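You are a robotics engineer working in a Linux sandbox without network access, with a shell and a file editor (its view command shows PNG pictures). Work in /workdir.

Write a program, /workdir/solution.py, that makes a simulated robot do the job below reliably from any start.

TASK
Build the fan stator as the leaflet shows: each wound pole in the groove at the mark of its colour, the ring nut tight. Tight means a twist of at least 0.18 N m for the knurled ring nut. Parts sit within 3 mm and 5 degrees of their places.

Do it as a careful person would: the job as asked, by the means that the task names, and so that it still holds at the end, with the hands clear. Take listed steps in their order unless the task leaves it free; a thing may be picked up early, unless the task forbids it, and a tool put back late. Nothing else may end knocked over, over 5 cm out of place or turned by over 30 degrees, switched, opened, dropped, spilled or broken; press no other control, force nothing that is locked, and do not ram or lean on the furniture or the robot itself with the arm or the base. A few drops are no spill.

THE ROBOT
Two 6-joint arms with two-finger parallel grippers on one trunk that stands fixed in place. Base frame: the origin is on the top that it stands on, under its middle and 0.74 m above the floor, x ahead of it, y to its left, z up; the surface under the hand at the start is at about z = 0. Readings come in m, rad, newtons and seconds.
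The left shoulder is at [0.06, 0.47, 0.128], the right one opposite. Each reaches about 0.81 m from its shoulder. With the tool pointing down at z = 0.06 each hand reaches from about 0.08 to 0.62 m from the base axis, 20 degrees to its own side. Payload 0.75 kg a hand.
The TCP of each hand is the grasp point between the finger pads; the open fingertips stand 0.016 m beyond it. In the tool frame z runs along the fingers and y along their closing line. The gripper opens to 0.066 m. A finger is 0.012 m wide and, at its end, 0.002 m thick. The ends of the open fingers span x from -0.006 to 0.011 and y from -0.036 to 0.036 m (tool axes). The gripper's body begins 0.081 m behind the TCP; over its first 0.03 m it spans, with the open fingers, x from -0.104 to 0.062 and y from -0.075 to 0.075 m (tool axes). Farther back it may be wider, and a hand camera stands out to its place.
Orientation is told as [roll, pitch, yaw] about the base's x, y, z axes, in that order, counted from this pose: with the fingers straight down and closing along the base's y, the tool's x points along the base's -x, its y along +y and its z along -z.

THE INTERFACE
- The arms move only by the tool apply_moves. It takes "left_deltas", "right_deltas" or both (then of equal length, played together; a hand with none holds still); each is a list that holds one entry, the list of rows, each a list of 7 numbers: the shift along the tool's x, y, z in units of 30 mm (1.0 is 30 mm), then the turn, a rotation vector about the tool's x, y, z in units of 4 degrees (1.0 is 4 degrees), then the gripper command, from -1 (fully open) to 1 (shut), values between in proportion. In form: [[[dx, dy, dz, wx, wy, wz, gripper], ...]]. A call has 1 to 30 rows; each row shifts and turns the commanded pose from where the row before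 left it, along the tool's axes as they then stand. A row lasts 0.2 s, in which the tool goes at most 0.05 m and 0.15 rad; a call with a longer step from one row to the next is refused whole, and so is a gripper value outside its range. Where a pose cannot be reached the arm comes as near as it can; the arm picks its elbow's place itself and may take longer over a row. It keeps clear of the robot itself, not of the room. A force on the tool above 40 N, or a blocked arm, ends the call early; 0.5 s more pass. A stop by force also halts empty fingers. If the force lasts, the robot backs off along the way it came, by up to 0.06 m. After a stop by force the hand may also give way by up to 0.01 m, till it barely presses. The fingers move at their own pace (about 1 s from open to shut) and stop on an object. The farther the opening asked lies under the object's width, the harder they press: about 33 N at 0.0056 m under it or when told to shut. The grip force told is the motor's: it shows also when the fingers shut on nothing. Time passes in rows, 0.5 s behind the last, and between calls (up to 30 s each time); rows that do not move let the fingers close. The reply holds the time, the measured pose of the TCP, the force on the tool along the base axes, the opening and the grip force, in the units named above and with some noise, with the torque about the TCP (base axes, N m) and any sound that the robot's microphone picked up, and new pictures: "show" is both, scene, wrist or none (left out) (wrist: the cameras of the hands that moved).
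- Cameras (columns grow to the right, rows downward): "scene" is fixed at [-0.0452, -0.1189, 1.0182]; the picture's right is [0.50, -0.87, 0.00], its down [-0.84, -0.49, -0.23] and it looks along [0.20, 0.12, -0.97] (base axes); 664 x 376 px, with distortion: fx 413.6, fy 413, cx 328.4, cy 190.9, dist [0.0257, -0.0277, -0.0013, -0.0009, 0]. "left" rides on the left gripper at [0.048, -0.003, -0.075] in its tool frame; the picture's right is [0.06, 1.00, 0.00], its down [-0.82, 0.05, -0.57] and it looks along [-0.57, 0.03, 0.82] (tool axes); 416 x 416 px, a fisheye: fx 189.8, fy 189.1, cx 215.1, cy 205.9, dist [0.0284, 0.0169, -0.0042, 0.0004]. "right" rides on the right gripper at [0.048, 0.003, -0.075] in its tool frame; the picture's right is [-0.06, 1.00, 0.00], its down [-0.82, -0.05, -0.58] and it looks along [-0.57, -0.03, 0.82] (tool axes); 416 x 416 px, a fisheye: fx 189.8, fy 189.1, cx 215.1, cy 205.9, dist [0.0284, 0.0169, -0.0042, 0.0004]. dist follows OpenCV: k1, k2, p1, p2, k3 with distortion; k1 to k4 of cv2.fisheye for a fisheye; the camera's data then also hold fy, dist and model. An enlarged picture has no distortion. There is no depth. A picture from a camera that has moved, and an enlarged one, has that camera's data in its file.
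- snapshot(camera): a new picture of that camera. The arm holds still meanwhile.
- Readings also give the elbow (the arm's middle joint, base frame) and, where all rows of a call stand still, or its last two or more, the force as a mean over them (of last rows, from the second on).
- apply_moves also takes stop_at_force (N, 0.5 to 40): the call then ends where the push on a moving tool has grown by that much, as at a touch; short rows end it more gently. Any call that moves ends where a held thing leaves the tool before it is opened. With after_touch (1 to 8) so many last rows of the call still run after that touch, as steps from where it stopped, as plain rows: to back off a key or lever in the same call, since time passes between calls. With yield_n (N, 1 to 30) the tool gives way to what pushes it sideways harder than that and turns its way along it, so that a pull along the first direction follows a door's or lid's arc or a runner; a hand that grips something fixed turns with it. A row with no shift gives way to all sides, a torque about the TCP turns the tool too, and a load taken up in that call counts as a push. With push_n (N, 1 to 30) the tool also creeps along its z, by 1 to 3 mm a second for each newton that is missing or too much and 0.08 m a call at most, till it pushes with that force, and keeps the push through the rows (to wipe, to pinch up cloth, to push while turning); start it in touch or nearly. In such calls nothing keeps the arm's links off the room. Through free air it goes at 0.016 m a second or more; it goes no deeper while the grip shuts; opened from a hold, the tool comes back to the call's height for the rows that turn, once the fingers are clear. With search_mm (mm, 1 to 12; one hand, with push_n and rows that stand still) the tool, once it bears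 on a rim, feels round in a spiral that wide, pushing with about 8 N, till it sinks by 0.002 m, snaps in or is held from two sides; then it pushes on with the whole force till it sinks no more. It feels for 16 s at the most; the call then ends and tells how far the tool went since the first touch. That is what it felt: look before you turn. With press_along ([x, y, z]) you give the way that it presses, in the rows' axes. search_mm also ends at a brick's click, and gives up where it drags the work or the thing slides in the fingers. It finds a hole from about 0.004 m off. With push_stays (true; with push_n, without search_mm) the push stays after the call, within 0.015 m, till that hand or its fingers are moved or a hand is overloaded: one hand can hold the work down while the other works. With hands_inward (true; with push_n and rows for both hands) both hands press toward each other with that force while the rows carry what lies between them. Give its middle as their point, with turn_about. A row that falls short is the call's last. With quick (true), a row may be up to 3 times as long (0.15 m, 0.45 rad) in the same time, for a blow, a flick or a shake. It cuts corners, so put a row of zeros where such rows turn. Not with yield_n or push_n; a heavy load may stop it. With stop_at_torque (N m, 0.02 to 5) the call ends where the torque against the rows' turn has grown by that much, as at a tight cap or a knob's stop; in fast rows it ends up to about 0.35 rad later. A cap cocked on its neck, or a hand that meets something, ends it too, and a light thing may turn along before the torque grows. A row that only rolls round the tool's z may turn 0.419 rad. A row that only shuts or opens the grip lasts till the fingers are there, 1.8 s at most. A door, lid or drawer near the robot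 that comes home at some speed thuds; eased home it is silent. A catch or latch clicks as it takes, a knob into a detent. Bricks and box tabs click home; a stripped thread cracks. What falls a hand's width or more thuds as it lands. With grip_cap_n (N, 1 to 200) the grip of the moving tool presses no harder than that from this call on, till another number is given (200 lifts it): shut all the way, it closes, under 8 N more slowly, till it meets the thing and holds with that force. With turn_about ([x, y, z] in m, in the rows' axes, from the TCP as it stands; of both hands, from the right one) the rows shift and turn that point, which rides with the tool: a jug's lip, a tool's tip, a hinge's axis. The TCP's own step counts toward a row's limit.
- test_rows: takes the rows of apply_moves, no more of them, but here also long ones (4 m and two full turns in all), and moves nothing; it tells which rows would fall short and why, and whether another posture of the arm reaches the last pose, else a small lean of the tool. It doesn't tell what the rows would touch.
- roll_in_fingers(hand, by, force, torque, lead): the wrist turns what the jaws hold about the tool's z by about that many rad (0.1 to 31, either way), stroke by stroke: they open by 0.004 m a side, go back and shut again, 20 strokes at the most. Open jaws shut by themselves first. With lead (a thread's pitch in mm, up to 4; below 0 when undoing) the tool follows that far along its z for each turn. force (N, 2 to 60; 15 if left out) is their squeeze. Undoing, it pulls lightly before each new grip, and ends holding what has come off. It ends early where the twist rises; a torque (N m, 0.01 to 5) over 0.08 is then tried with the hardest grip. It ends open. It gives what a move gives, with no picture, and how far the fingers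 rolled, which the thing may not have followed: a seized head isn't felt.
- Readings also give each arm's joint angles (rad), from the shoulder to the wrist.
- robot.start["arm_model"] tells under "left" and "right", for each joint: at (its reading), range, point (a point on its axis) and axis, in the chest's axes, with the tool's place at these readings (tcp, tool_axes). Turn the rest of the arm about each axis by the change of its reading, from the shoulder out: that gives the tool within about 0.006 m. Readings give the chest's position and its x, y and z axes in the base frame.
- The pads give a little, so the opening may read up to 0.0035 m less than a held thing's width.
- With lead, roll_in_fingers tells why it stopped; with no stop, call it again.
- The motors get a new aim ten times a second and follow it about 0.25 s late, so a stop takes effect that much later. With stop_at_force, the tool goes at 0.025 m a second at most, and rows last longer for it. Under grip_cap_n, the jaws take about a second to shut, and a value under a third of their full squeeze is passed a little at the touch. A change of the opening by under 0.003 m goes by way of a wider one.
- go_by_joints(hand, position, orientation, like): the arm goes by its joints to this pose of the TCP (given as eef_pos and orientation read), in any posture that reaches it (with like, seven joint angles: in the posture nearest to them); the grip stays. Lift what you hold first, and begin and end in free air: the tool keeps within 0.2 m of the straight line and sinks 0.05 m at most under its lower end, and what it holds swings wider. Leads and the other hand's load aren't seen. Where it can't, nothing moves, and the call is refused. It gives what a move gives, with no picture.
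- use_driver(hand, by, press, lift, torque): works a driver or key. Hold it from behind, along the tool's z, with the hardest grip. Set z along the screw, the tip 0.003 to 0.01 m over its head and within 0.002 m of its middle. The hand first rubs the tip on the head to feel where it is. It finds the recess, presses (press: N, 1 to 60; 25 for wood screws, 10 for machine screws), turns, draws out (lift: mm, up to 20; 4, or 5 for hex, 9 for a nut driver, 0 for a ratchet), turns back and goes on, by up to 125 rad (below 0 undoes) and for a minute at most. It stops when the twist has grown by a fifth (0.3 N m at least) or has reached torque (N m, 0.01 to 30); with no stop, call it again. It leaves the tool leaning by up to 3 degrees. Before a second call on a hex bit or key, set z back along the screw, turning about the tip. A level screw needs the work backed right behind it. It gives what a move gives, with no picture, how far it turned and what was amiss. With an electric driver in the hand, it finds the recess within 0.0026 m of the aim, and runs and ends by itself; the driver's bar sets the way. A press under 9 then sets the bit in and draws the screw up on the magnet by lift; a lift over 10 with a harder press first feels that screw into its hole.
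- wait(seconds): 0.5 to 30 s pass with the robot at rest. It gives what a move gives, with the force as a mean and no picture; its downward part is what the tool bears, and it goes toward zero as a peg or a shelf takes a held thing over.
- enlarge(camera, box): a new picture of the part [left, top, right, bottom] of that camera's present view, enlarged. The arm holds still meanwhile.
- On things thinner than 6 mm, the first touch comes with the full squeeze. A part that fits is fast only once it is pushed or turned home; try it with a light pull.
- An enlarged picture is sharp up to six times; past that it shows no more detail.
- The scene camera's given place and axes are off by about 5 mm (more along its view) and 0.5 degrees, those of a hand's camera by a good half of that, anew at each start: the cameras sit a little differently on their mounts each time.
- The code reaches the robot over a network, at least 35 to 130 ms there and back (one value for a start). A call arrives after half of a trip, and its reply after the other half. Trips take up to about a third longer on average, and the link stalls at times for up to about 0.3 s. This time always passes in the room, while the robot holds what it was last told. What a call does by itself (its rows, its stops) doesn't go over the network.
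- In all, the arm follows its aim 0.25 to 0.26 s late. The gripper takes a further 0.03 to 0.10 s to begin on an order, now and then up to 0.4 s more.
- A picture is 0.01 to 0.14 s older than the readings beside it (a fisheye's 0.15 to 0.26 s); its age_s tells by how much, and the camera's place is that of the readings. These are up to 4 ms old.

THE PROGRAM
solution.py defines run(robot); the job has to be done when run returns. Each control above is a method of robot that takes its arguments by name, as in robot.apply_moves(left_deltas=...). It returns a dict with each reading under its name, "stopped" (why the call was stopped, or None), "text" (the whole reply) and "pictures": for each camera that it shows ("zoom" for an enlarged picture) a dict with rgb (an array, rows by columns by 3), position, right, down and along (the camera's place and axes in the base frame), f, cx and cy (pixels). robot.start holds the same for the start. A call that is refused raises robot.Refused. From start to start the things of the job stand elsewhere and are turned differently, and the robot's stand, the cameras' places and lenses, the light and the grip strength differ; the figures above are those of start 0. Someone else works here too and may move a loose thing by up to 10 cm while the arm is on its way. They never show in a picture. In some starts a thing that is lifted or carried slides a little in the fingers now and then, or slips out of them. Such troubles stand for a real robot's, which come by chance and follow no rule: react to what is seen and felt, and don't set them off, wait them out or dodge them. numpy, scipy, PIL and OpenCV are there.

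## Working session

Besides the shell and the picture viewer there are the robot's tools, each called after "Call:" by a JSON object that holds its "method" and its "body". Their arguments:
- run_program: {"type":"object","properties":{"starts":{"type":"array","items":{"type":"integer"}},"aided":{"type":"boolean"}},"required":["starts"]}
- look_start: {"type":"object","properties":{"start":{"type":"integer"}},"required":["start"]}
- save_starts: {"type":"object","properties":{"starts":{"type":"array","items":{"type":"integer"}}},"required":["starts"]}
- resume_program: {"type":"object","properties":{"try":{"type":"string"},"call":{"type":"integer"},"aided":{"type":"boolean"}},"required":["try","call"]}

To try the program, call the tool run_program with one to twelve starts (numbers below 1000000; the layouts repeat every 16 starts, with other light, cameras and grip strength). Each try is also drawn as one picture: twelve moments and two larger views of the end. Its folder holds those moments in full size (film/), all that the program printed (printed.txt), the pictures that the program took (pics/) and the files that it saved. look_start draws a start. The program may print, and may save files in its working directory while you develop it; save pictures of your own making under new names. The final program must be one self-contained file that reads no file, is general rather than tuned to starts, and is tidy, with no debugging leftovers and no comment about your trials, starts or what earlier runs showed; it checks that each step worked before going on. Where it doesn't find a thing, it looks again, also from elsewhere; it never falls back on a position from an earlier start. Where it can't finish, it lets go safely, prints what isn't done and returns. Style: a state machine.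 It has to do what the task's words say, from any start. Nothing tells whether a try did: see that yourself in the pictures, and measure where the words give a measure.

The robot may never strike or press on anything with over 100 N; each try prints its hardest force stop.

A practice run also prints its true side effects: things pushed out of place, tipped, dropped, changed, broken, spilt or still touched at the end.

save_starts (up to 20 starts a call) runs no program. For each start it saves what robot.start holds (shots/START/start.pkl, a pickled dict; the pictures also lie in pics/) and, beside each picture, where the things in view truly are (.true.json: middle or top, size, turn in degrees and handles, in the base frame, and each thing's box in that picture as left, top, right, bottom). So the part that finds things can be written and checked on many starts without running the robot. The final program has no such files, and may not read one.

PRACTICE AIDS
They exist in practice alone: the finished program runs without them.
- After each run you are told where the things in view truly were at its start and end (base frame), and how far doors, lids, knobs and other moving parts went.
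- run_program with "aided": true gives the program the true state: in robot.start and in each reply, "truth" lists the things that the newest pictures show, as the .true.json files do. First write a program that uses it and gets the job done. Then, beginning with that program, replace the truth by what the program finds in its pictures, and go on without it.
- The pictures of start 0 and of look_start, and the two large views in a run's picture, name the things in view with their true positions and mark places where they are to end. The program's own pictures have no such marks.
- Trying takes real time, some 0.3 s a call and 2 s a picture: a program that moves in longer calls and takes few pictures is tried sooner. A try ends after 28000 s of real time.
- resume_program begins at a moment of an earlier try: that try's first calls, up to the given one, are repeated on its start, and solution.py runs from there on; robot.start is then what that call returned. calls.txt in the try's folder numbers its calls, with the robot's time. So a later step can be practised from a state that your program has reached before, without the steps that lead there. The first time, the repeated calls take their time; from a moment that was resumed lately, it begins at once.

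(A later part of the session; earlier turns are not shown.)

```bash
cd /workdir; cat src/e_arm.py; cat dev/drive.py dev/res.sh dev/off.py
```

```text
# ---------------------------------------------------------------- one arm: geometry, motion and camera

UPPER_ARM, FOREARM, HAND = np.array([0.0595, 0.0, 0.3]), 0.3, 0.1997
JOINTS = [0, 1, 3, 4, 5, 6]
WIDEST, FINGERTIPS = 66 * MM, np.array([3.3, 0, 16.3]) * MM
DRAW_BACK, HOVER, LIFT = 25 * MM, 40 * MM, 60 * MM
# By how many rad weight (for each metre of reach) and friction keep each joint off its command.
SAG, FRICTION = np.array([0, 0.042, 0.022, 0, 0, 0]), np.array([0.003, 0.016, 0.009, 0.003, 0.005, 0.003])


class Halted(Exception):
    """An arm could not go where it was sent."""


def spin(axis, angles):
    cross = np.cross(np.eye(3), axis)
    angles = np.asarray(angles)[..., None, None]
    return np.eye(3) + np.sin(angles) * cross + (1 - np.cos(angles)) * (cross @ cross)


class Arm(Eye):
    """Joint angles here are the readings plus measured offsets; the tool's frame lies between the fingertips."""

    def __init__(self, robot, side):
        super().__init__(robot, side)
        model = robot.start["arm_model"][side]
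        self.outward = 1 if side == "left" else -1
        self.shoulder = np.add(model["point"][1], robot.start["chest position"])
        self.signs = np.where([1, 0, 0, 1, 0, 1], -self.outward, 1.0)
        self.limits = np.array(model["range"])[JOINTS].T + [[0.12], [-0.12]]
        self.limits[0, [2, 4]] = 0.45, 0.2
        self.offsets, self.bias, self.tips = np.zeros(6), np.zeros(6), FINGERTIPS
        self.opening_asked, self.load = WIDEST, None
        self.read(robot.start)
        self.command = self.reading.copy()
        self.mount = self.mount_given = inverse(self.tcp(self.joints)) @ self.place

    def links(self, joints):
        """Axes of upper arm and forearm, and the TCP's frame, for one or many postures."""
        q = np.moveaxis(np.asarray(joints) * self.signs, -1, 0)
        upper = spin(Z, q[0]) @ spin(Y, q[1])
        fore = upper @ spin(Y, q[2])
        tcp = np.zeros(q.shape[1:] + (4, 4))
        tcp[..., :3, :3], tcp[..., 3, 3] = fore @ spin(Z, q[3]) @ spin(Y, q[4]) @ spin(Z, q[5]), 1
        tcp[..., :3, 3] = self.shoulder + upper @ UPPER_ARM + fore[..., 2] * FOREARM + tcp[..., :3, 2] * HAND
        return upper, fore, tcp

    def tcp(self, joints):
        return self.links(joints)[2]

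    def forward(self, joints):
        return self.tcp(joints) @ shift(self.tips)

    def solve_tcp(self, tcp):
        """Joint angles, elbow up, for one or many frames of the TCP; not a number where out of reach."""
        x, y, z = np.moveaxis(tcp[..., :3, 3] - tcp[..., :3, 2] * HAND - self.shoulder, -1, 0)
        length, crook = norm(UPPER_ARM), np.arctan2(UPPER_ARM[0], UPPER_ARM[2])
        cosine = (x * x + y * y + z * z - length ** 2 - FOREARM ** 2) / (2 * length * FOREARM)
        bend = np.arccos(np.where(np.abs(cosine) < 1, cosine, np.nan))
        waist = np.arctan2(y, x)
        lean = np.arctan2(np.hypot(x, y), z) - np.arctan2(FOREARM * np.sin(bend), length + FOREARM * np.cos(bend))
        wrist = spin(Y, -lean - bend) @ spin(Z, -waist) @ tcp[..., :3, :3]
        return self.signs * np.stack([waist, lean - crook, bend + crook, np.arctan2(wrist[..., 1, 2], wrist[..., 0, 2]),
                                      np.arccos(np.clip(wrist[..., 2, 2], -1, 1)),
                                      np.arctan2(wrist[..., 2, 1], -wrist[..., 2, 0])], -1)

    def solve(self, tool):
        return self.solve_tcp(tool @ shift(-self.tips))

    def allows(self, joints, spare=0.0):
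        return ((joints > self.limits[0] + spare) & (joints < self.limits[1] - spare)).all(-1)

    def stages(self, tool):
        """The tool's frames at a grasp, drawn back from it, hovering over it, and with the part lifted.

        Near the arm's foot the raised tool leans, so that the wrist moves out and the elbow doesn't swing back.
        """
        back = tool @ shift(-DRAW_BACK * Z)
        frames = np.stack([tool, back, shift(HOVER * Z) @ back, shift(LIFT * Z) @ tool], -3)
        wrist = (tool[..., :3, 3] - (HAND + self.tips[2]) * tool[..., :3, 2] - self.shoulder) * (1, 1, 0)
        lean = np.cross(Z, unit(wrist)) * np.clip((0.26 - norm(wrist)) / HAND, 0, 0.4)[..., None]
        leaning = Rotation.from_rotvec(lean).as_matrix() if lean.size else np.eye(3)
        frames[..., 2:, :3, :3] = (leaning @ tool[..., :3, :3])[..., None, :, :]
        return frames

    @property
    def joints(self):
        return self.reading + self.offsets

    @property
    def tool(self):
        return self.forward(self.joints)

    @property
    def rolled(self):
        return self.joints[5] * self.signs[5]

    @property
    def camera(self):
        return self.tcp(self.joints) @ self.mount

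    def screens(self):
        return [(fingers(self.opening + 0.5 * MM, whole=True), inverse(self.camera) @ self.tool)]

    def read(self, reply):
        side = self.name
        rotation = Rotation.from_euler("xyz", reply[side + "_orientation"]).as_matrix() @ TOOL_DOWN
        told = np.array(reply[side + "_joint angles"])[JOINTS]
        finer = wrapped(self.solve_tcp(pose(rotation, reply[side + "_eef_pos"])) - told)
        self.reading = told + finer if np.abs(finer).max() < 0.02 else told
        self.opening, self.torque = reply[side + "_opening"], np.array(reply[side + "_wrist_torque"])
        if self.load:
            self.load.frame = self.tool @ self.load.hold

    def play(self, rows, **options):
        """Plays rows of six numbers; returns why the arm stopped early, or None."""
        grip = np.clip(1 - 2 * self.opening_asked / WIDEST, -1, 1)
        rows = np.c_[rows, np.full(len(rows), grip)].round(9).tolist()
        reply = self.robot.apply_moves(**{self.name + "_deltas": [rows]}, **options)
        self.read(reply)
        return reply["stopped"] or ("out of reach" if "out of reach" in reply["text"] else None)

    def send(self, commands):
        """Goes through commanded joint angles, with rows put in wherever a step is longer than a row may be."""
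        ends = np.vstack([self.command, commands])
        frames = self.tcp(ends)
        steps = np.array([difference(b, a) for a, b in zip(frames, frames[1:])])
        counts = np.maximum(norm(steps[:, :3]) / 0.046, norm(steps[:, 3:]) / 0.14).astype(int) + 1
        ends = np.vstack([ends[:1]] + [np.linspace(a, b, n + 1)[1:] for a, b, n in zip(ends, ends[1:], counts)])
        frames = self.tcp(ends)
        steps = [inverse(a) @ b for a, b in zip(frames, frames[1:])]
        rows = [np.r_[s[:3, 3] / 0.03, turn_vector(s[:3, :3]) / (4 * DEG)] for s in steps]
        for first in range(0, len(rows), 30):
            stopped = self.play(rows[first:first + 30])
            self.command = ends[1:][first:first + 30][-1]
            if stopped or np.abs(self.reading - self.command).max() > 0.15:
                self.synchronise()
                raise Halted(stopped or "the arm fell short")

    def synchronise(self):
        """Stays in place and makes the commanded pose known exactly."""
        self.command = self.reading - self.lag(self.joints, 0)
        tcp = self.tcp(self.command)
        with contextlib.suppress(self.robot.Refused):
            self.read(self.robot.go_by_joints(
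                hand=self.name, position=tcp[:3, 3].tolist(), like=np.insert(self.command, 2, 0).tolist(),
                orientation=Rotation.from_matrix(tcp[:3, :3] @ TOOL_DOWN).as_euler("xyz").tolist()))

    def timed(self, path, stride):
        """Rows along a path of postures, at most stride (m) each, that start and end gently.

        The farther the arm is stretched, the slower its shoulder may turn, or else it trails and the hand dips.
        """
        fine = np.vstack([np.linspace(a, b, 12, endpoint=False) for a, b in zip(path, path[1:])] + [path[-1]])
        frames = self.tcp(fine)
        turns = np.arccos(np.clip((np.einsum("nij,nij->n", frames[1:, :3, :3], frames[:-1, :3, :3]) - 1) / 2, -1, 1))
        steps, reach = np.abs(np.diff(fine, axis=0)), norm((frames[1:, :3, 3] - self.shoulder)[:, :2])
        cost = np.max([norm(np.diff(frames[:, :3, 3], axis=0)) / stride, turns / min(0.135, 5 * stride),
                       steps.max(1) / 0.16, steps[:, 1] * reach ** 2 / (0.55 * stride)], axis=0)
        done = np.r_[0, np.cumsum(cost + 1e-9)]
        count = int(done[-1]) + 2
        speeds = np.minimum(np.minimum(np.arange(count), np.arange(count)[::-1]) + 0.5, 1)
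        marks = np.cumsum(speeds) / speeds.sum() * done[-1]
        return np.stack([np.interp(marks, done, column) for column in fine.T], -1)

    def lag(self, joints, directions):
        """By how much weight and friction leave each joint off its command after a move in these directions."""
        reach = norm((self.tcp(joints)[:3, 3] - self.shoulder)[:2])
        return SAG * (reach + 0.05) - FRICTION * directions + self.bias

    def follow(self, path, stride=0.045, free=True):
        """Goes through the postures with commands that lead each joint by its friction; learns in free air."""
        wanted = self.timed(np.vstack([self.joints, path]), stride)
        lag, anchor, directions = self.reading - self.command, self.joints, np.zeros(6)
        commands = []
        for joints in wanted:
            moving = np.abs(joints - anchor) > 0.002
            directions = np.where(moving, np.sign(joints - anchor), directions)
            anchor = np.where(moving, joints, anchor)
            commands.append(joints - self.offsets - np.where(directions, self.lag(joints, directions), lag))
        self.send(commands + commands[-1:] * (2 if stride > 0.02 else 1))
        if free:
            self.bias += np.where(directions, 0.3 * np.clip(self.joints - wanted[-1], -0.01, 0.01), 0)

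    def glide(self, goal, stride=0.012, free=True):
        """Takes the tool along the straight line to a frame."""
        start = self.tool
        step = difference(goal, start)
        shares = np.linspace(0, 1, int(norm(step[:3]) / 0.01 + norm(step[3:]) / 0.1) + 2)[1:]
        path = self.solve(np.array([nudged(start, step * share) for share in shares]))
        if not self.allows(path, -0.1).all():
            raise Halted("out of reach")
        self.follow(path, stride, free)

    def land(self, goal, tolerance=1.5 * MM):
        """Comes to a nearby frame with a small run-up of every joint, so that friction acts alike each time."""
        joints, directions = self.solve(goal), np.array([1, 1, -1, 1, 1, 1])
        if not self.allows(joints, -0.1):
            raise Halted("out of reach")
        for _ in range(3):
            if norm(self.tool[:3, 3] - goal[:3, 3]) < tolerance and np.abs(self.joints - joints).max() < 0.03:
                return
            final = joints - self.offsets - self.lag(joints, directions)
            self.send([final - directions * (2 * FRICTION + 0.01) * share for share in (1, 1, 0.6, 0.35, 0.2, 0.1, 0.05, 0)])
            self.bias += 0.7 * np.clip(self.joints - joints, -0.015, 0.015)

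    def close_in(self, goal):
        """Comes to a frame close to things, and puts right what friction has left over."""
        for tolerance in (0.8 * MM, 1.6 * MM, 2.5 * MM):
            if norm(self.tool[:3, 3] - goal[:3, 3]) > tolerance:
                self.glide(goal, 0.005, free=False)

    def sweep(self, path):
        """Lowers the forearm onto a path that leads in from full stretch, and follows it; a trial above shows the friction."""
        raised = path - (0, 0, 0.11, 0, 0, 0)
        self.follow(raised[:-2], 0.008, free=False)
        lag = self.reading - self.command
        self.send(self.timed([self.joints, raised[0]], 0.012) - self.offsets)
        self.send(self.timed([raised[0], *path], 0.008) - self.offsets - lag)

    def rise_to(self, height):
        """Raises the tool straight up, if it is lower, and leans it where the arm's reach ends."""
        start, toward = self.tool, np.cross(Z, unit((self.shoulder - self.tool[:3, 3]) * (1, 1, 0)))
        if height > start[2, 3]:
            goals = [nudged(start, np.r_[0, 0, height - start[2, 3], toward * lean * DEG]) for lean in (0, 10, -10, 20, -20, 30)]
            self.glide(next((goal for goal in goals if self.allows(self.solve(goal), -0.1)), start), 0.007, free=False)

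    def grip(self, opening, **options):
        self.opening_asked = opening
        self.play([np.zeros(6)], **options)

    def take(self, part, hold):
        self.load, part.hold, part.seat = part, hold, None

    def let_go(self, opening):
        if self.load:
            self.load.hold = self.load = None
        if self.opening_asked != opening:
            self.grip(opening)

    def press(self, force, rows=6, **options):
        """Pushes straight down with this force."""
        self.play([np.zeros(6)] * rows, push_n=force, press_along=(-self.tool[2, :3]).tolist(), **options)
        self.synchronise()

    def roll(self, angle, stride, rest=0, **options):
        """Turns the last joint alone, clockwise as seen from behind; returns why it stopped early, or None."""
        count = int(abs(angle) / stride) + 1
        for first in range(0, count, 30 - rest):
            rows = min(30 - rest, count - first)
            stopped = self.play([np.r_[np.zeros(5), angle / count / (4 * DEG)]] * rows + [np.zeros(6)] * rest, **options)
            self.command = self.command + np.r_[np.zeros(5), angle * rows / count * self.signs[5]]
            if stopped or "push_n" in options:
                self.synchronise()
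            if stopped:
                return stopped
        return None

    def sightlines(self, point, distance, leans):
        """Tool frames all round, leaning by these degrees about x and y, from which the camera looks at the point."""
        sight = self.mount[:3, :3] @ (0, -np.sin(15 * DEG), np.cos(15 * DEG))
        focus = shift(self.tips - self.mount[:3, 3] - distance * sight)
        return np.array([tool_down(yaw * DEG, point) @ pose(turn(np.r_[lean, 0] * DEG)) @ focus
                         for yaw in range(0, 360, 20) for lean in leans])

    def find_fingertips(self):
        """Measures where the open fingertips are; returns whether they showed clearly."""
        view = self.close_up(self.tool[:3, 3], 45 * MM)
        fit = Fit(view, fingers(self.opening, 0.5))
        frame = fit.refine(fit.slide(inverse(self.camera) @ self.tool, 6 * MM), (12, 8, 6, 4, 3, 2), (0.01, 0.003))
        tips = (self.mount @ frame)[:3, 3]
        if fit.quality < 0.4 or norm(tips - self.tips) > 10 * MM:
            return False
        self.tips = tips
        return True
"""dev only: runs the Job with logging and checkpoints"""
import lib, traceback, builtins, functools
from lib import *
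from harness import *
R = None
class V(str):
    __repr__ = str.__str__
def r1(v, k=1e3, n=1): return V('[' + ' '.join('%.*f' % (n, x) for x in np.ravel(v) * k) + ']')
def wrap(cls, name, after):
    f = getattr(cls, name)
    @functools.wraps(f)
    def g(*a, **k):
        t = time.process_time(); out = f(*a, **k)
        try: after(out, time.process_time() - t, *a, **k)
        except Exception: R.p('logerr', traceback.format_exc())
        return out
    setattr(cls, name, g)
FRESH = dict(inspections=0, nut_heights=[], nut_twists=[])
LAST = {}; DATA = False; LIMIT = 1300
def near_truth(p, kind):
    key = {RED: 'red w', YELLOW: 'yellow w', BLUE: 'blue w', COPPER: 'conn', BRASS: 'nut'}[kind]
    T = [t for t in getattr(R, 'last_truth', []) if key in t['name']]
    if not T: return ''
    t = min(T, key=lambda t: norm(p - t['centre'])); return 'true-err %s tilt %s' % (r1(p - t['centre'], 1e3, 0), t['tilt'])
def pack(v): return {k: (x.astype(np.float16) if k == 'rgb' else x) for k, x in vars(v).items() if k not in ('chroma', 'light', 'tint', 'picture')}
def pic(name, im): cv2.imwrite('z%03d_%s.jpg' % (R.n, name), im, [1, 90])
def hooks():
    wrap(Fit, 'refine', lambda o, t, s, *a, **k: (LAST.update(fit=s, frame=o), LAST.setdefault('qs', []).append(s.quality)))
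    wrap(Eye, 'close_up', lambda o, t, *a, **k: LAST.update(view=o))
    wrap(PoleFinder, 'find', lambda o, t, *a, **k: LAST.update(score=o[1], found=o[0]))
    fr = lib.find_round
    def find_round(*a, **k):
        o = fr(*a, **k); LAST.update(score=o[1], found=o[0]); return o
    lib.find_round = find_round
    def ex(o, t, s, eye, kind, point, known=None):
        v = LAST['view']
        if v is None: return R.p('  examine no view', NAMES[kind], r1(point, 1e3, 0))
        f = LAST['found']; c = point if f is None else apply(f, SHAPES[kind].centre)
        R.p('  examine', eye.name, NAMES[kind], 'OK' if o is not None else 'no', '%.2f' % LAST['score'], r1(c, 1e3, 0), '' if f is None else ('up', r1(f[2, :3], 1, 2), 'low', r1(apply(f, SHAPES[kind].corners)[:, 2].min())), near_truth(c, kind), 'cpu %.1f' % t)
        if DATA: pickle.dump((pack(v), kind, point, R.last_truth, eye.screens() and (eye.opening, eye.screens()[0][1]), s.bench.hub), open('ex%03d.pkl' % R.n, 'wb'))
        if f is not None: pic('ex', overlay(Fit(v, SHAPES[kind], kind), inverse(v.frame) @ f, 1))
    wrap(Lookout, 'examine', ex)
    def tr(o, t, s, eye, part):
        F = LAST['fit']; R.p('  track', NAMES[part.kind], o, '%.2f' % F.quality, r1(part.middle), 'up', r1(part.frame[2, :3], 1, 2), near_truth(part.middle, part.kind)); pic('tr', overlay(F, LAST['frame'], 1))
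    wrap(Lookout, 'track', tr)
    def ho(o, t, s, eye, part, seat):
        F = LAST['fit']; R.p('  height', NAMES[part.kind], o and round(o * 1e3, 1), '%.2f' % F.quality, near_truth(part.middle, part.kind)); pic('ho', overlay(F, LAST['frame'], 1))
        if DATA and LAST['view']: pickle.dump(dict(view=pack(LAST['view']), kind=part.kind, seat=seat, tool=inverse(eye.camera) @ eye.tool, opening=eye.opening, hub=s.bench.hub, others=[(p.kind, p.frame) for p in s.bench.parts if p is not part], truth=getattr(R, 'last_truth', None), state=LAST['state']), open('ho%04d.pkl' % R.n, 'wb'))
    wrap(Lookout, 'height_over', ho)
    tl = Lookout.track_load
    def track_load(s, arm, doubt, guided=None):
        part = arm.load; before = part.hold.copy(); LAST['qs'] = []; t = time.process_time(); o = tl(s, arm, doubt, guided); F = LAST['fit']; h = inverse(part.hold); t = time.process_time() - t
        R.p('  load', NAMES[part.kind], o, r1(LAST['qs'], 1, 2), r1(part.middle), 'up', r1(part.frame[2, :3], 1, 2), near_truth(part.middle, part.kind), 'hold', r1(h[:3, 3]), r1(h[:3, 2], 1, 2), 'cpu %.1f' % t if t > 1 else '')
        pic('ld', overlay(F, inverse(arm.camera) @ part.frame, 1))
        if DATA: pickle.dump(dict(view=pack(F.view), kind=part.kind, before=before, after=part.hold, tool=inverse(arm.camera) @ arm.tool, opening=arm.opening, hub=s.bench.hub, others=[(p.kind, p.frame) for p in s.bench.parts if p is not part], truth=getattr(R, 'last_truth', None), state=LAST['state'], doubt=doubt), open('ld%04d.pkl' % R.n, 'wb'))
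        return o
    Lookout.track_load = track_load
    def th(o, t, s, eye, slack=0):
        F = LAST['fit']; R.p('  track hub', o, '%.2f' % F.quality, r1(s.bench.hub[:3, 3])); pic('hub', overlay(F, LAST['frame'], 1, col=(255, 0, 255)))
    wrap(Lookout, 'track_hub', th); wrap(Lookout, 'search_hub', lambda o, t, s, eye: R.p('  SEARCH hub', eye.name, o, r1(s.bench.hub[:3, 3]), 'cpu %.1f' % t))
    wrap(Lookout, 'seatings', lambda o, t, s, eye, parts: R.p('  SEATINGS', [(NAMES[p.kind][:3], r1(h), r1(a, 1 / DEG)) for p, (h, a) in o.items()], 'true', [t['yaw'] for t in getattr(R, 'last_truth', []) if 'wound' in t['name']]))
    wrap(Lookout, 'sight_hub', lambda o, t, s, eye: R.p('  sight hub', eye.name, o is not None and r1((eye.camera @ o)[:3, 3]), '%.2f' % LAST['fit'].quality if 'fit' in LAST else ''))
    wrap(Arm, 'find_fingertips', lambda o, t, s: R.p('  tips', s.name, o, r1(s.tips), '%.2f' % LAST['fit'].quality))
    def nm(o, t, s, parts):
        R.p('  PLAN', o and ('%.1f' % o.cost, o.arm.name, o.part.name, r1(o.part.middle, 1e3, 0), 'up', r1(o.part.frame[2, :3], 1, 1), 'z', r1(o.grasp.frame[:3, 2], 1, 1), 'y', r1(o.grasp.frame[:3, 1], 1, 0), r1(o.grasp.frame[:3, 3], 1e3, 0), 'op %.0f' % (o.grasp.opening * 1e3), 'seat' if o.stand is None else ('stand', r1(apply(o.stand, o.part.shape.centre), 1e3, 0), r1(o.stand[2, :3], 1, 1))), 'cpu %.1f' % t)
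    wrap(Planner, 'next_move', nm); wrap(Planner, 'clearing_move', nm); wrap(Planner, 'raking_move', nm)
    def st(o, t, s, arm, part):
        if o is None: return R.p('  STROKE none', part.name)
        q = o[1]; o = arm.forward(o); tip = apply(o[1] @ arm.load.hold, RING.corners); k = np.argmin(tip[:, 2]); c = apply(part.frame, part.shape.corners); top = c[c[:, 2] > c[:, 2].max() - .003]; Rt = norm((top - arm.shoulder)[:, :2])
        R.p('  STROKE', part.name, 'slope %.0f' % (np.arcsin(-o[1][2, 2]) / DEG), 'tip R %.3f z %.3f' % (norm((tip[k] - arm.shoulder)[:2]), tip[k, 2]), 'top R %.3f..%.3f z %.3f' % (Rt.min(), Rt.max(), top[:, 2].max()), r1(q, 1, 3))
    wrap(Planner, 'stroke', st)
    wrap(Job, 'misfit', lambda o, t, s, part, seat: R.p('  MISFIT %.1f %.1f %.1f' % (o[0] * 1e3, o[1] * 1e3, o[2] / DEG), r1(apply(inverse(s.bench.hub @ seat) @ part.frame, DOVETAIL * (part.shape is POLE))[:2] - DOVETAIL[:2] * (part.shape is POLE)), r1(turn_vector((inverse(s.bench.hub @ seat) @ part.frame)[:3, :3]), 1 / DEG)))
    wrap(Arm, 'close_in', lambda o, t, s, goal: R.p('  close_in err', r1((inverse(goal) @ s.tool)[:3, 3]), r1(turn_vector((inverse(goal) @ s.tool)[:3, :3]), 1 / DEG)))
    wrap(Bench, 'outline_flats', lambda o, t, s: R.p('  fixtures', [(r1(f[:2, 3], 1e3, 0), round(np.arctan2(f[1, 0], f[0, 0]) / DEG)) for f in [s.leaflet, s.hub @ s.plate] + s.boards], 'cpu %.1f' % t))
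    wrap(Bench, 'route', lambda o, t, s, arm, goal, margin=0: (o is None or len(o) > 1 or t > .5) and R.p('  route', arm.name, o and len(o), 'cpu %.1f' % t))
    def fo(o, t, s, path, stride=.045, free=True):
        R.motion.append(('follow', s.name, s.joints, s.reading - s.command, s.joints - np.array(path)[-1], s.bias.copy(), stride, free))
    wrap(Arm, 'follow', fo)
    def la(o, t, s, goal, tolerance=0):
        e = s.tool[:3, 3] - goal[:3, 3]
        if norm(e) > .002: R.p('  land err', r1(e), 'bias', r1(s.bias, 1e3, 0))
    wrap(Arm, 'land', la)
    def pl(o, t, s, rows, **k):
        txt = R.log[-1][2]['text']; x = [l for l in txt.split('\n') if not l.startswith(('t:', 'left_', 'right_', 'chest', 'left joints', 'right joints'))]
        if x or k or LAST['state'] == 'tighten': R.p('  play', s.name, {a: b for a, b in k.items() if a != 'press_along'}, x, 'tool', r1(s.tool[:3, 3]), 'op', s.opening, 'T', s.torque[2], 'G', R.log[-1][2][s.name + '_grip_force'])
    wrap(Arm, 'play', pl)
    def se(o, t, s, commands):
        if s.load and s.load.shape is RING and s.joints[1] > 0.9:
            tip = apply(s.load.frame, RING.corners); k = np.argmin(tip[:, 2]); R.p('    tipR %.1f z %.1f' % (norm((tip[k] - s.shoulder)[:2]) * 1e3, tip[k, 2] * 1e3), r1(s.reading, 1, 3), r1(s.reading - s.command, 1e3, 0), [(t['centre'], t['tilt']) for t in getattr(R, 'last_truth', []) if 'wound' in t['name'] and t['centre'][1] > .25 and t['centre'][0] > .2])
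    wrap(Arm, 'send', se)
def dump(job, state, name):
    eyes = job.bench.arms + [job.scene]; poles = job.lookout.poles
    for e in eyes + [job]: e.robot = None
    job.lookout.poles = None
    pickle.dump((R.n, job, state and state.__name__), open(name, 'wb'))
    for e in eyes + [job]: e.robot = R
    job.lookout.poles = poles
def refresh(job):
    job.planner.pinches = Planner(job.bench, job.arms).pinches; job.tries = min(job.tries, 3)
    for a in job.bench.arms: a.limits[0, 2], a.limits[0, 4], a.limits[1, 1] = 0.45, 0.2, 1.10173
def run(robot, resume=None, stop=None):
    global R
    R = Logged(robot); R.motion = []; hooks(); lib.print = lambda *a: (R.p('PRINT', *a), builtins.print(*a))
    try:
        if resume:
            R.base, job, name = pickle.load(open(resume, 'rb')); job.lookout.poles = PoleFinder(); job.planner.grasps = all_grasps(); refresh(job); state = getattr(job, name) if name else job.choose
            for e in job.bench.arms + [job.scene, job]: e.robot = R
            for k, v in FRESH.items(): vars(job).setdefault(k, v)
        else:
            job = Job(R); state = job.find_hub
        while state:
            LAST['state'] = state.__name__; R.p('STATE', state.__name__, 'real %.0f' % (time.time() - R.t0))
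            if state.__name__ in ('choose', 'screw', 'rake'): dump(job, state, 'ck%04d.pkl' % R.n)
            if stop and stop(job, state): break
            state = job.step(state) if hasattr(job, 'step') else state()
            if R.n - R.base > LIMIT: R.p('LIMIT'); break
        dump(job, state, 'end.pkl'); R.p('END real %.0f' % (time.time() - R.t0))
    except Exception:
        R.p(traceback.format_exc()); raise
    finally:
        pickle.dump(R.motion, open('motion.pkl', 'wb'))
#!/bin/bash
# usage: res.sh 032_start6 393 'stop expr'
cat > /workdir/solution.py <<X
import sys; sys.path.insert(0, '/workdir/dev')
import drive
drive.DATA = True
def run(robot): drive.run(robot, resume='/workdir/runs/$1/ck$(printf %04d $2).pkl', stop=lambda job, state: ${3:-False})
X
from lib import *
import lib
def load(path):
    n, job, name = pickle.load(open(path, 'rb'))
    if job.planner:
        job.planner.grasps = all_grasps(); job.planner.pinches = Planner(job.bench, job.arms).pinches
    for a in job.bench.arms: a.limits[0, 2], a.limits[0, 4], a.limits[1, 1] = 0.45, 0.2, 1.10173
    return job
def why(bench, arm, q, opening=WIDEST, but=None, floor=0.):
    upper, fore, tcp = arm.links(q); tool = tcp @ shift(arm.tips); local, room = hand_points(opening); hand = apply(tool, local)
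    elbow = arm.shoulder + upper @ UPPER_ARM
    pts = np.vstack([hand, arm.shoulder + ELBOW_POINTS @ upper.T, elbow + np.linspace(0.06, 0.26, 5)[:, None] * fore[:, 2]]); room = np.r_[room, np.full(len(ELBOW_POINTS), 6 * MM), np.full(5, .022)]
    names = {id(v): k for k, v in vars(lib).items() if isinstance(v, Shape)}
    out = [(names[id(s)], s.gap(apply(inverse(f), pts)) - room) for s, f in bench.obstacles(but)] + [('floor', bench.floor_gap(pts - floor * Z) - room)]
    out += [('ownfore', rod_gap(np.where((local[:,2:]>-.17),hand,9), elbow, elbow + .22 * fore[:, 2], .022)), ('ownupper', rod_gap(hand, arm.shoulder, elbow, .045))]
    out = sorted((round(g.min() * 1e3, 1), n, tuple((local[g.argmin()] * 1e3).round().astype(int).tolist()) if g.argmin() < len(local) else 'arm') for n, g in out)[:2]
    return round(bench.clearance(arm, q[None], opening, but, floor=floor)[0] * 1e3, 1), [(float(a), b, c) for a, b, c in out]
import json
def pictures(run):
    """call number -> picture dict"""
    d='/workdir/runs/%s/'%run
    calls=[int(l.split()[0]) for l in open(d+'calls.txt') if l.split()[-1] in('enlarge','snapshot')]
    files=sorted(glob.glob(d+'pics/*.png'),key=lambda f:int(os.path.basename(f).split('_')[0]))
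    files=[f for f in files if not os.path.basename(f).startswith('000_')]
    assert len(files)==len(calls),(len(files),len(calls))
    return dict(zip(calls,files))
def view_of(job, eye, f, opening=None):
    p=json.load(open(f[:-4]+'.json')); p['rgb']=cv2.imread(f)[:,:,::-1]
    if isinstance(eye,Arm):
        eye.reading=eye.solve_tcp(camera_frame(p)@inverse(eye.mount_given))
        if opening is not None: eye.opening=opening
    return View(p,eye.gains,eye.camera)
```

```bash
cd /workdir; cat src/h_lookout.py
```

```text
# ---------------------------------------------------------------- keeping the map true

class Lookout:
    """Looks through the cameras and enters what they show in the map."""

    def __init__(self, bench):
        self.bench, self.poles = bench, PoleFinder()

    def screens(self, eye, point, parts):
        """Those of the parts, and of the fingers, that may hide the surroundings of the point from the camera."""
        to_camera = inverse(eye.camera)
        return eye.screens() + [(part.shape, to_camera @ part.frame) for part in parts if norm(part.middle - point) < 0.15]

    def sight_hub(self, eye):
        """The bare hub's pose in the frame of a camera that may be some degrees off, or None."""
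        view = eye.close_up(self.bench.hub[:3, 3], 0.09)
        frame = view and hub_by_marks(view, inverse(view.frame) @ self.bench.hub)
        if frame is None:
            return None
        fit = Fit(view, HUB, screens=eye.screens())
        frame = fit.refine(frame)
        return frame if fit.quality > 0.3 and (view.frame @ frame)[2, 2] > np.cos(12 * DEG) else None

    def search_hub(self, eye):
        """Finds the hub anywhere in the middle of the bench; returns whether it did."""
        before = self.bench.hub
        view = eye.close_up(before[:3, 3], 0.24)
        if view is None:
            return False
        self.bench.move_hub(guess_hub(view, before, self.bench.filled()))
        if not self.track_hub(eye, (0.02, 0.1)):
            self.bench.move_hub(before)
            return False
        hub, lens = self.bench.hub, eye.camera[:3, 3]
        foot = lens + (hub[:3, 3] - lens) * lens[2] / (lens[2] - hub[2, 3])
        self.bench.move_hub(pose(swing(hub[:3, 2], Z) @ hub[:3, :3], foot))
        return True

    def track_hub(self, eye, slack=(0.004, 0.02)):
        """Corrects the hub's pose from a close picture; returns whether the hub is about where it was."""
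        bench = self.bench
        view = eye.close_up(apply(bench.hub, DISC_TOP * Z), 0.076)
        if view is None:
            return False
        others = [part for part in bench.parts if part.seat is None or part.shape is not POLE]
        fit = Fit(view, assembly(bench.filled()), screens=self.screens(eye, bench.hub[:3, 3], others))
        frame = fit.refine(fit.slide(inverse(view.frame) @ bench.hub, 7 * MM), (9, 6, 4, 3, 2, 2), slack)
        if fit.quality > 0.26:
            bench.move_hub(view.frame @ frame)
        return fit.quality > 0.26

    def spot_hub(self, eye):
        """Corrects the hub's pose, also where it has been pushed aside; returns whether it showed."""
        return self.track_hub(eye) or self.search_hub(eye) and self.track_hub(eye)

    def part_fit(self, eye, part):
        """A fit for a close picture of the part, and the reaches that narrow it down; None where it's out of sight."""
        view = eye.close_up(part.middle, part.shape.radius + 7 * MM)
        if view is None:
            return None, None
        others = [other for other in self.bench.parts if other is not part]
        screens = self.screens(eye, part.middle, others) + [(HUB_CORE, inverse(view.frame) @ self.bench.hub)]
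        scale = view.focus[0] / norm(part.middle - view.frame[:3, 3]) * MM
        return Fit(view, part.shape, part.kind, screens), np.maximum(np.array([2, 1.5, 1.1, 0.8, 0.55, 0.4, 0.35]) * scale, 1.5)

    def track(self, eye, part):
        """Corrects a part's pose from a close picture; returns whether the part is about where it was."""
        fit, reaches = self.part_fit(eye, part)
        if fit is None:
            return False
        frame = fit.refine(fit.slide(inverse(eye.camera) @ part.frame, 6 * MM), reaches)
        if fit.quality > 0.25:
            part.frame = eye.camera @ frame
        return fit.quality > 0.25

    def height_over(self, eye, part, seat):
        """How far above its seat a part shows in its groove or on the shaft; None where it doesn't show there."""
        before, base = part.frame, self.bench.hub @ seat
        part.frame = base @ shift(8 * MM * Z)
        fit, reaches = self.part_fit(eye, part)
        part.frame = before
        if fit is None:
            return None
        if part.shape is NUT:
            fit.shape = NUT_FACE
        frames = [inverse(eye.camera) @ base @ shift(height * MM * Z) for height in np.arange(-1.5, 20, 1.5)]
        play = raster(5, 0.4 * MM).reshape(-1, 3) @ frames[0][:3, :3].T
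        scores = np.array([fit.scan(frame, play, reaches[4]) for frame in frames])
        level, move = np.unravel_index(scores.argmax(), scores.shape)
        frame = eye.camera @ fit.refine(shift(play[move]) @ frames[level], reaches[3:], (0.001, 0.02))
        if fit.quality < (0.28 if part.shape is NUT else 0.22):
            return None
        part.frame = frame
        return (inverse(base) @ frame)[2, 3]

    def seatings(self, eye, parts):
        """For each of these fitted parts that shows, its height over its seat and its twist in the groove."""
        found = {}
        for part in parts:
            if part.shape is not POLE:
                height = self.height_over(eye, part, part.seat)
                if height is not None:
                    found[part] = height, 0.0
            elif self.track(eye, part):
                frame = inverse(self.bench.hub @ part.seat) @ part.frame
                found[part] = apply(frame, POLE.centre)[2] - POLE.centre[2], turn_vector(frame[:3, :3])[2]
        return found

    def track_load(self, arm, doubt, guided=None):
        """Measures how the part sits in the fingers; returns whether it showed there.

        It counts as unmoved but for the doubt, or as guided to that pose, unless it fits clearly better otherwise.
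        """
        part = arm.load
        fit, reaches = self.part_fit(arm, part)
        tool, pads = inverse(arm.camera) @ arm.tool, apply(inverse(part.hold), -3 * MM * Z)
        kept = fit.refine(tool @ part.hold, reaches[1:], (doubt, doubt / 0.05), pads)
        found = [(1.1 * fit.evidence, fit.quality, kept)]
        if guided is not None:
            frame = fit.refine(fit.slide(inverse(arm.camera) @ guided, 2 * MM), reaches[2:], (0.002, 0.02))
            found.append((1.25 * fit.evidence, fit.quality, frame))
        slides = np.array([(x, 0, z) for x in np.arange(-6, 6.1, 0.5) for z in np.arange(-3, 9, 1.5)]) * MM @ tool[:3, :3].T
        for angles in (np.arange(-9, 10, 3), np.r_[-48:-11:4, 12:49:4]):
            pivoted = [nudged(kept, np.r_[0, 0, 0, tool[:3, 1] * angle * DEG], pads) for angle in angles]
            scores = np.array([fit.scan(frame, slides, reaches[4]) for frame in pivoted])
            ranking = np.argsort(-scores.max(1))[:2]
            for index in ranking:
                frame = fit.refine(shift(slides[scores[index].argmax()]) @ pivoted[index], reaches[2:], (0.003, 0.1), pads)
                found.append((fit.evidence, fit.quality, frame))
            if max(quality for _, quality, _ in found) > 0.27 and abs(angles[ranking[0]]) < 9:
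                break
        _, quality, frame = max(found, key=lambda entry: entry[0])
        if quality > 0.18:
            part.hold = inverse(tool) @ frame
            part.frame = arm.tool @ part.hold
        return quality > 0.18

    def examine(self, eye, kind, point, known=None):
        """The pose of a part of this kind that lies near the point, or None."""
        view = eye.close_up(point, SHAPES[kind].radius + 12 * MM)
        if view is None:
            return None
        if kind in MARKS:
            frame, score = self.poles.find(view, kind, point, known)
            convincing = score > 0.8
        else:
            screens = eye.screens() + [(HUB_CORE, inverse(view.frame) @ self.bench.hub)]
            frame, score = find_round(view, SHAPES[kind], point, known, screens)
            convincing = score > (0.32 if kind == COPPER or known is not None or abs(frame[2, 2]) > 0.7 else 0.42)
        if not convincing:
            return None
        corners = apply(frame, SHAPES[kind].corners)
        ground = DISC_TOP * (norm((corners - self.bench.hub[:3, 3])[:, :2]) < MARK_RADIUS)
        return frame if -0.015 < (corners[:, 2] - ground).min() < 0.07 else None

    def taken(self, part, frame):
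        """Whether another part is where this pose would put the part."""
        return any(norm(apply(frame, part.shape.centre) - other.middle) < (20 if POLE in (part.shape, other.shape) else 8) * MM
                   for other in self.bench.parts if other is not part)

    def revisit(self, eye, part):
        """Examines a loose part anew; returns whether it is still there."""
        frame = self.examine(eye, part.kind, part.middle, part.frame)
        if frame is None or self.taken(part, frame):
            return self.track(eye, part)
        part.frame, part.seen_from = frame, norm(part.middle - eye.camera[:3, 3])
        return True

    def check_on(self, eye, part):
        """Brings the map up to date for a loose part and its surroundings."""
        near = [other for other in self.bench.parts if other is not part and other.loose and norm(other.middle - part.middle) < 0.075]
        if not self.revisit(eye, part):
            self.bench.parts.remove(part)
        for other in near:
            self.revisit(eye, other)
        self.look(eye, 0.3)

    def strays(self, view, kind, reach):
        """Places on the bench or the hub where the picture has this kind's colour and the map has nothing."""
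        bench, lens = self.bench, view.frame[:3, 3]
        masks = [(np.uint8((view.share(kind) > 0.5) & (norm(view.chroma) > 0.095)), 70)]
        if kind == COPPER and kind in self.missing():
            masks.append((np.uint8(view.share(BLACK) > 0.5), 400))
        known = [apply(part.frame, part.shape.centre + (part.shape.corners - part.shape.centre) * 1.2) for part in bench.parts
                 if part.seat is None or part.kind == kind or kind == COPPER or part.kind == YELLOW and kind == BRASS]
        known += [apply(bench.hub, mark + raster(3, 12 * MM).reshape(-1, 3)) for mark in MARK_PLACES]
        places = []
        for mask, least in masks:
            for corners in known:
                if apply(inverse(view.frame), corners)[:, 2].min() > 0:
                    cv2.fillConvexPoly(mask, cv2.convexHull(view.project(corners).round().astype(np.int32)), 0)
            _, _, stats, middles = cv2.connectedComponentsWithStats(cv2.morphologyEx(mask, cv2.MORPH_CLOSE, np.ones((3, 3))))
            for area, pixel in sorted(zip(stats[1:, cv2.CC_STAT_AREA], middles[1:]), key=lambda blob: -blob[0])[:60]:
                ray = view.ray(pixel)
                for ground, radius in ((4 * MM, np.inf), (HUB_TOP, 0.06), (HUB_TOP + 17 * MM, 0.035)):
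                    distance = (SHAPES[kind].centre[2] + ground - lens[2]) / min(ray[2], -1e-3)
                    point = lens + distance * ray
                    to_leaflet = inverse(bench.leaflet)
                    printed = LEAFLET.cast(apply(to_leaflet, lens), (to_leaflet[:3, :3] @ ray)[None])[0][0] < distance + 0.04
                    if (0 < distance < reach and least < area * (distance / view.focus[0] / MM) ** 2 < 4000 and not printed
                            and (np.abs(point - bench.middle)[:2] < (0.36, 0.62)).all()
                            and norm((point - bench.hub[:3, 3])[:2]) < radius):
                        places.append(point)
        return places

    def look(self, eye, reach=0.45):
        """Takes a wide picture and examines whatever the map doesn't explain or knows only from afar."""
        view, parts = eye.snapshot(), self.bench.parts
        if isinstance(eye, Arm):
            self.bench.paint(view)
        for part in parts:
            if part.loose and norm(part.middle - view.frame[:3, 3]) < part.seen_from - 0.12:
                self.revisit(eye, part)
        for kind in SHAPES:
            tried = []
            for point in self.strays(view, kind, reach):
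                explained = [part.middle for part in parts if part.seat is None or kind not in self.missing()]
                if any(norm(point - other) < 28 * MM for other in tried + explained):
                    continue
                tried.append(point)
                frame = self.examine(eye, kind, point)
                if frame is not None:
                    self.enter(view, Part(kind, frame, norm(point - view.frame[:3, 3])))
        return view

    def enter(self, view, new):
        """Adds a part; where that makes one too many, the one that has left its place goes."""
        parts = self.bench.parts
        if self.taken(new, new.frame):
            return
        alike = [part for part in parts if part.kind == new.kind]
        if len(alike) == LEAFLET_STEPS.count(new.kind):
            share = view.share(new.kind)

            def presence(part):
                pixels = view.project(part.middle + raster(12, 3 * MM))
                return sample(share, pixels).mean() + 0.1 * (1 - view.inside(pixels).mean()) + 0.3 * norm(part.middle - new.middle)

            parts.remove(min(alike, key=lambda part: presence(part) + (part.hold is not None)))
        parts.append(new)

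    def missing(self):
        kinds = [part.kind for part in self.bench.parts]
        return [kind for kind in SHAPES if kinds.count(kind) < LEAFLET_STEPS.count(kind)]
```

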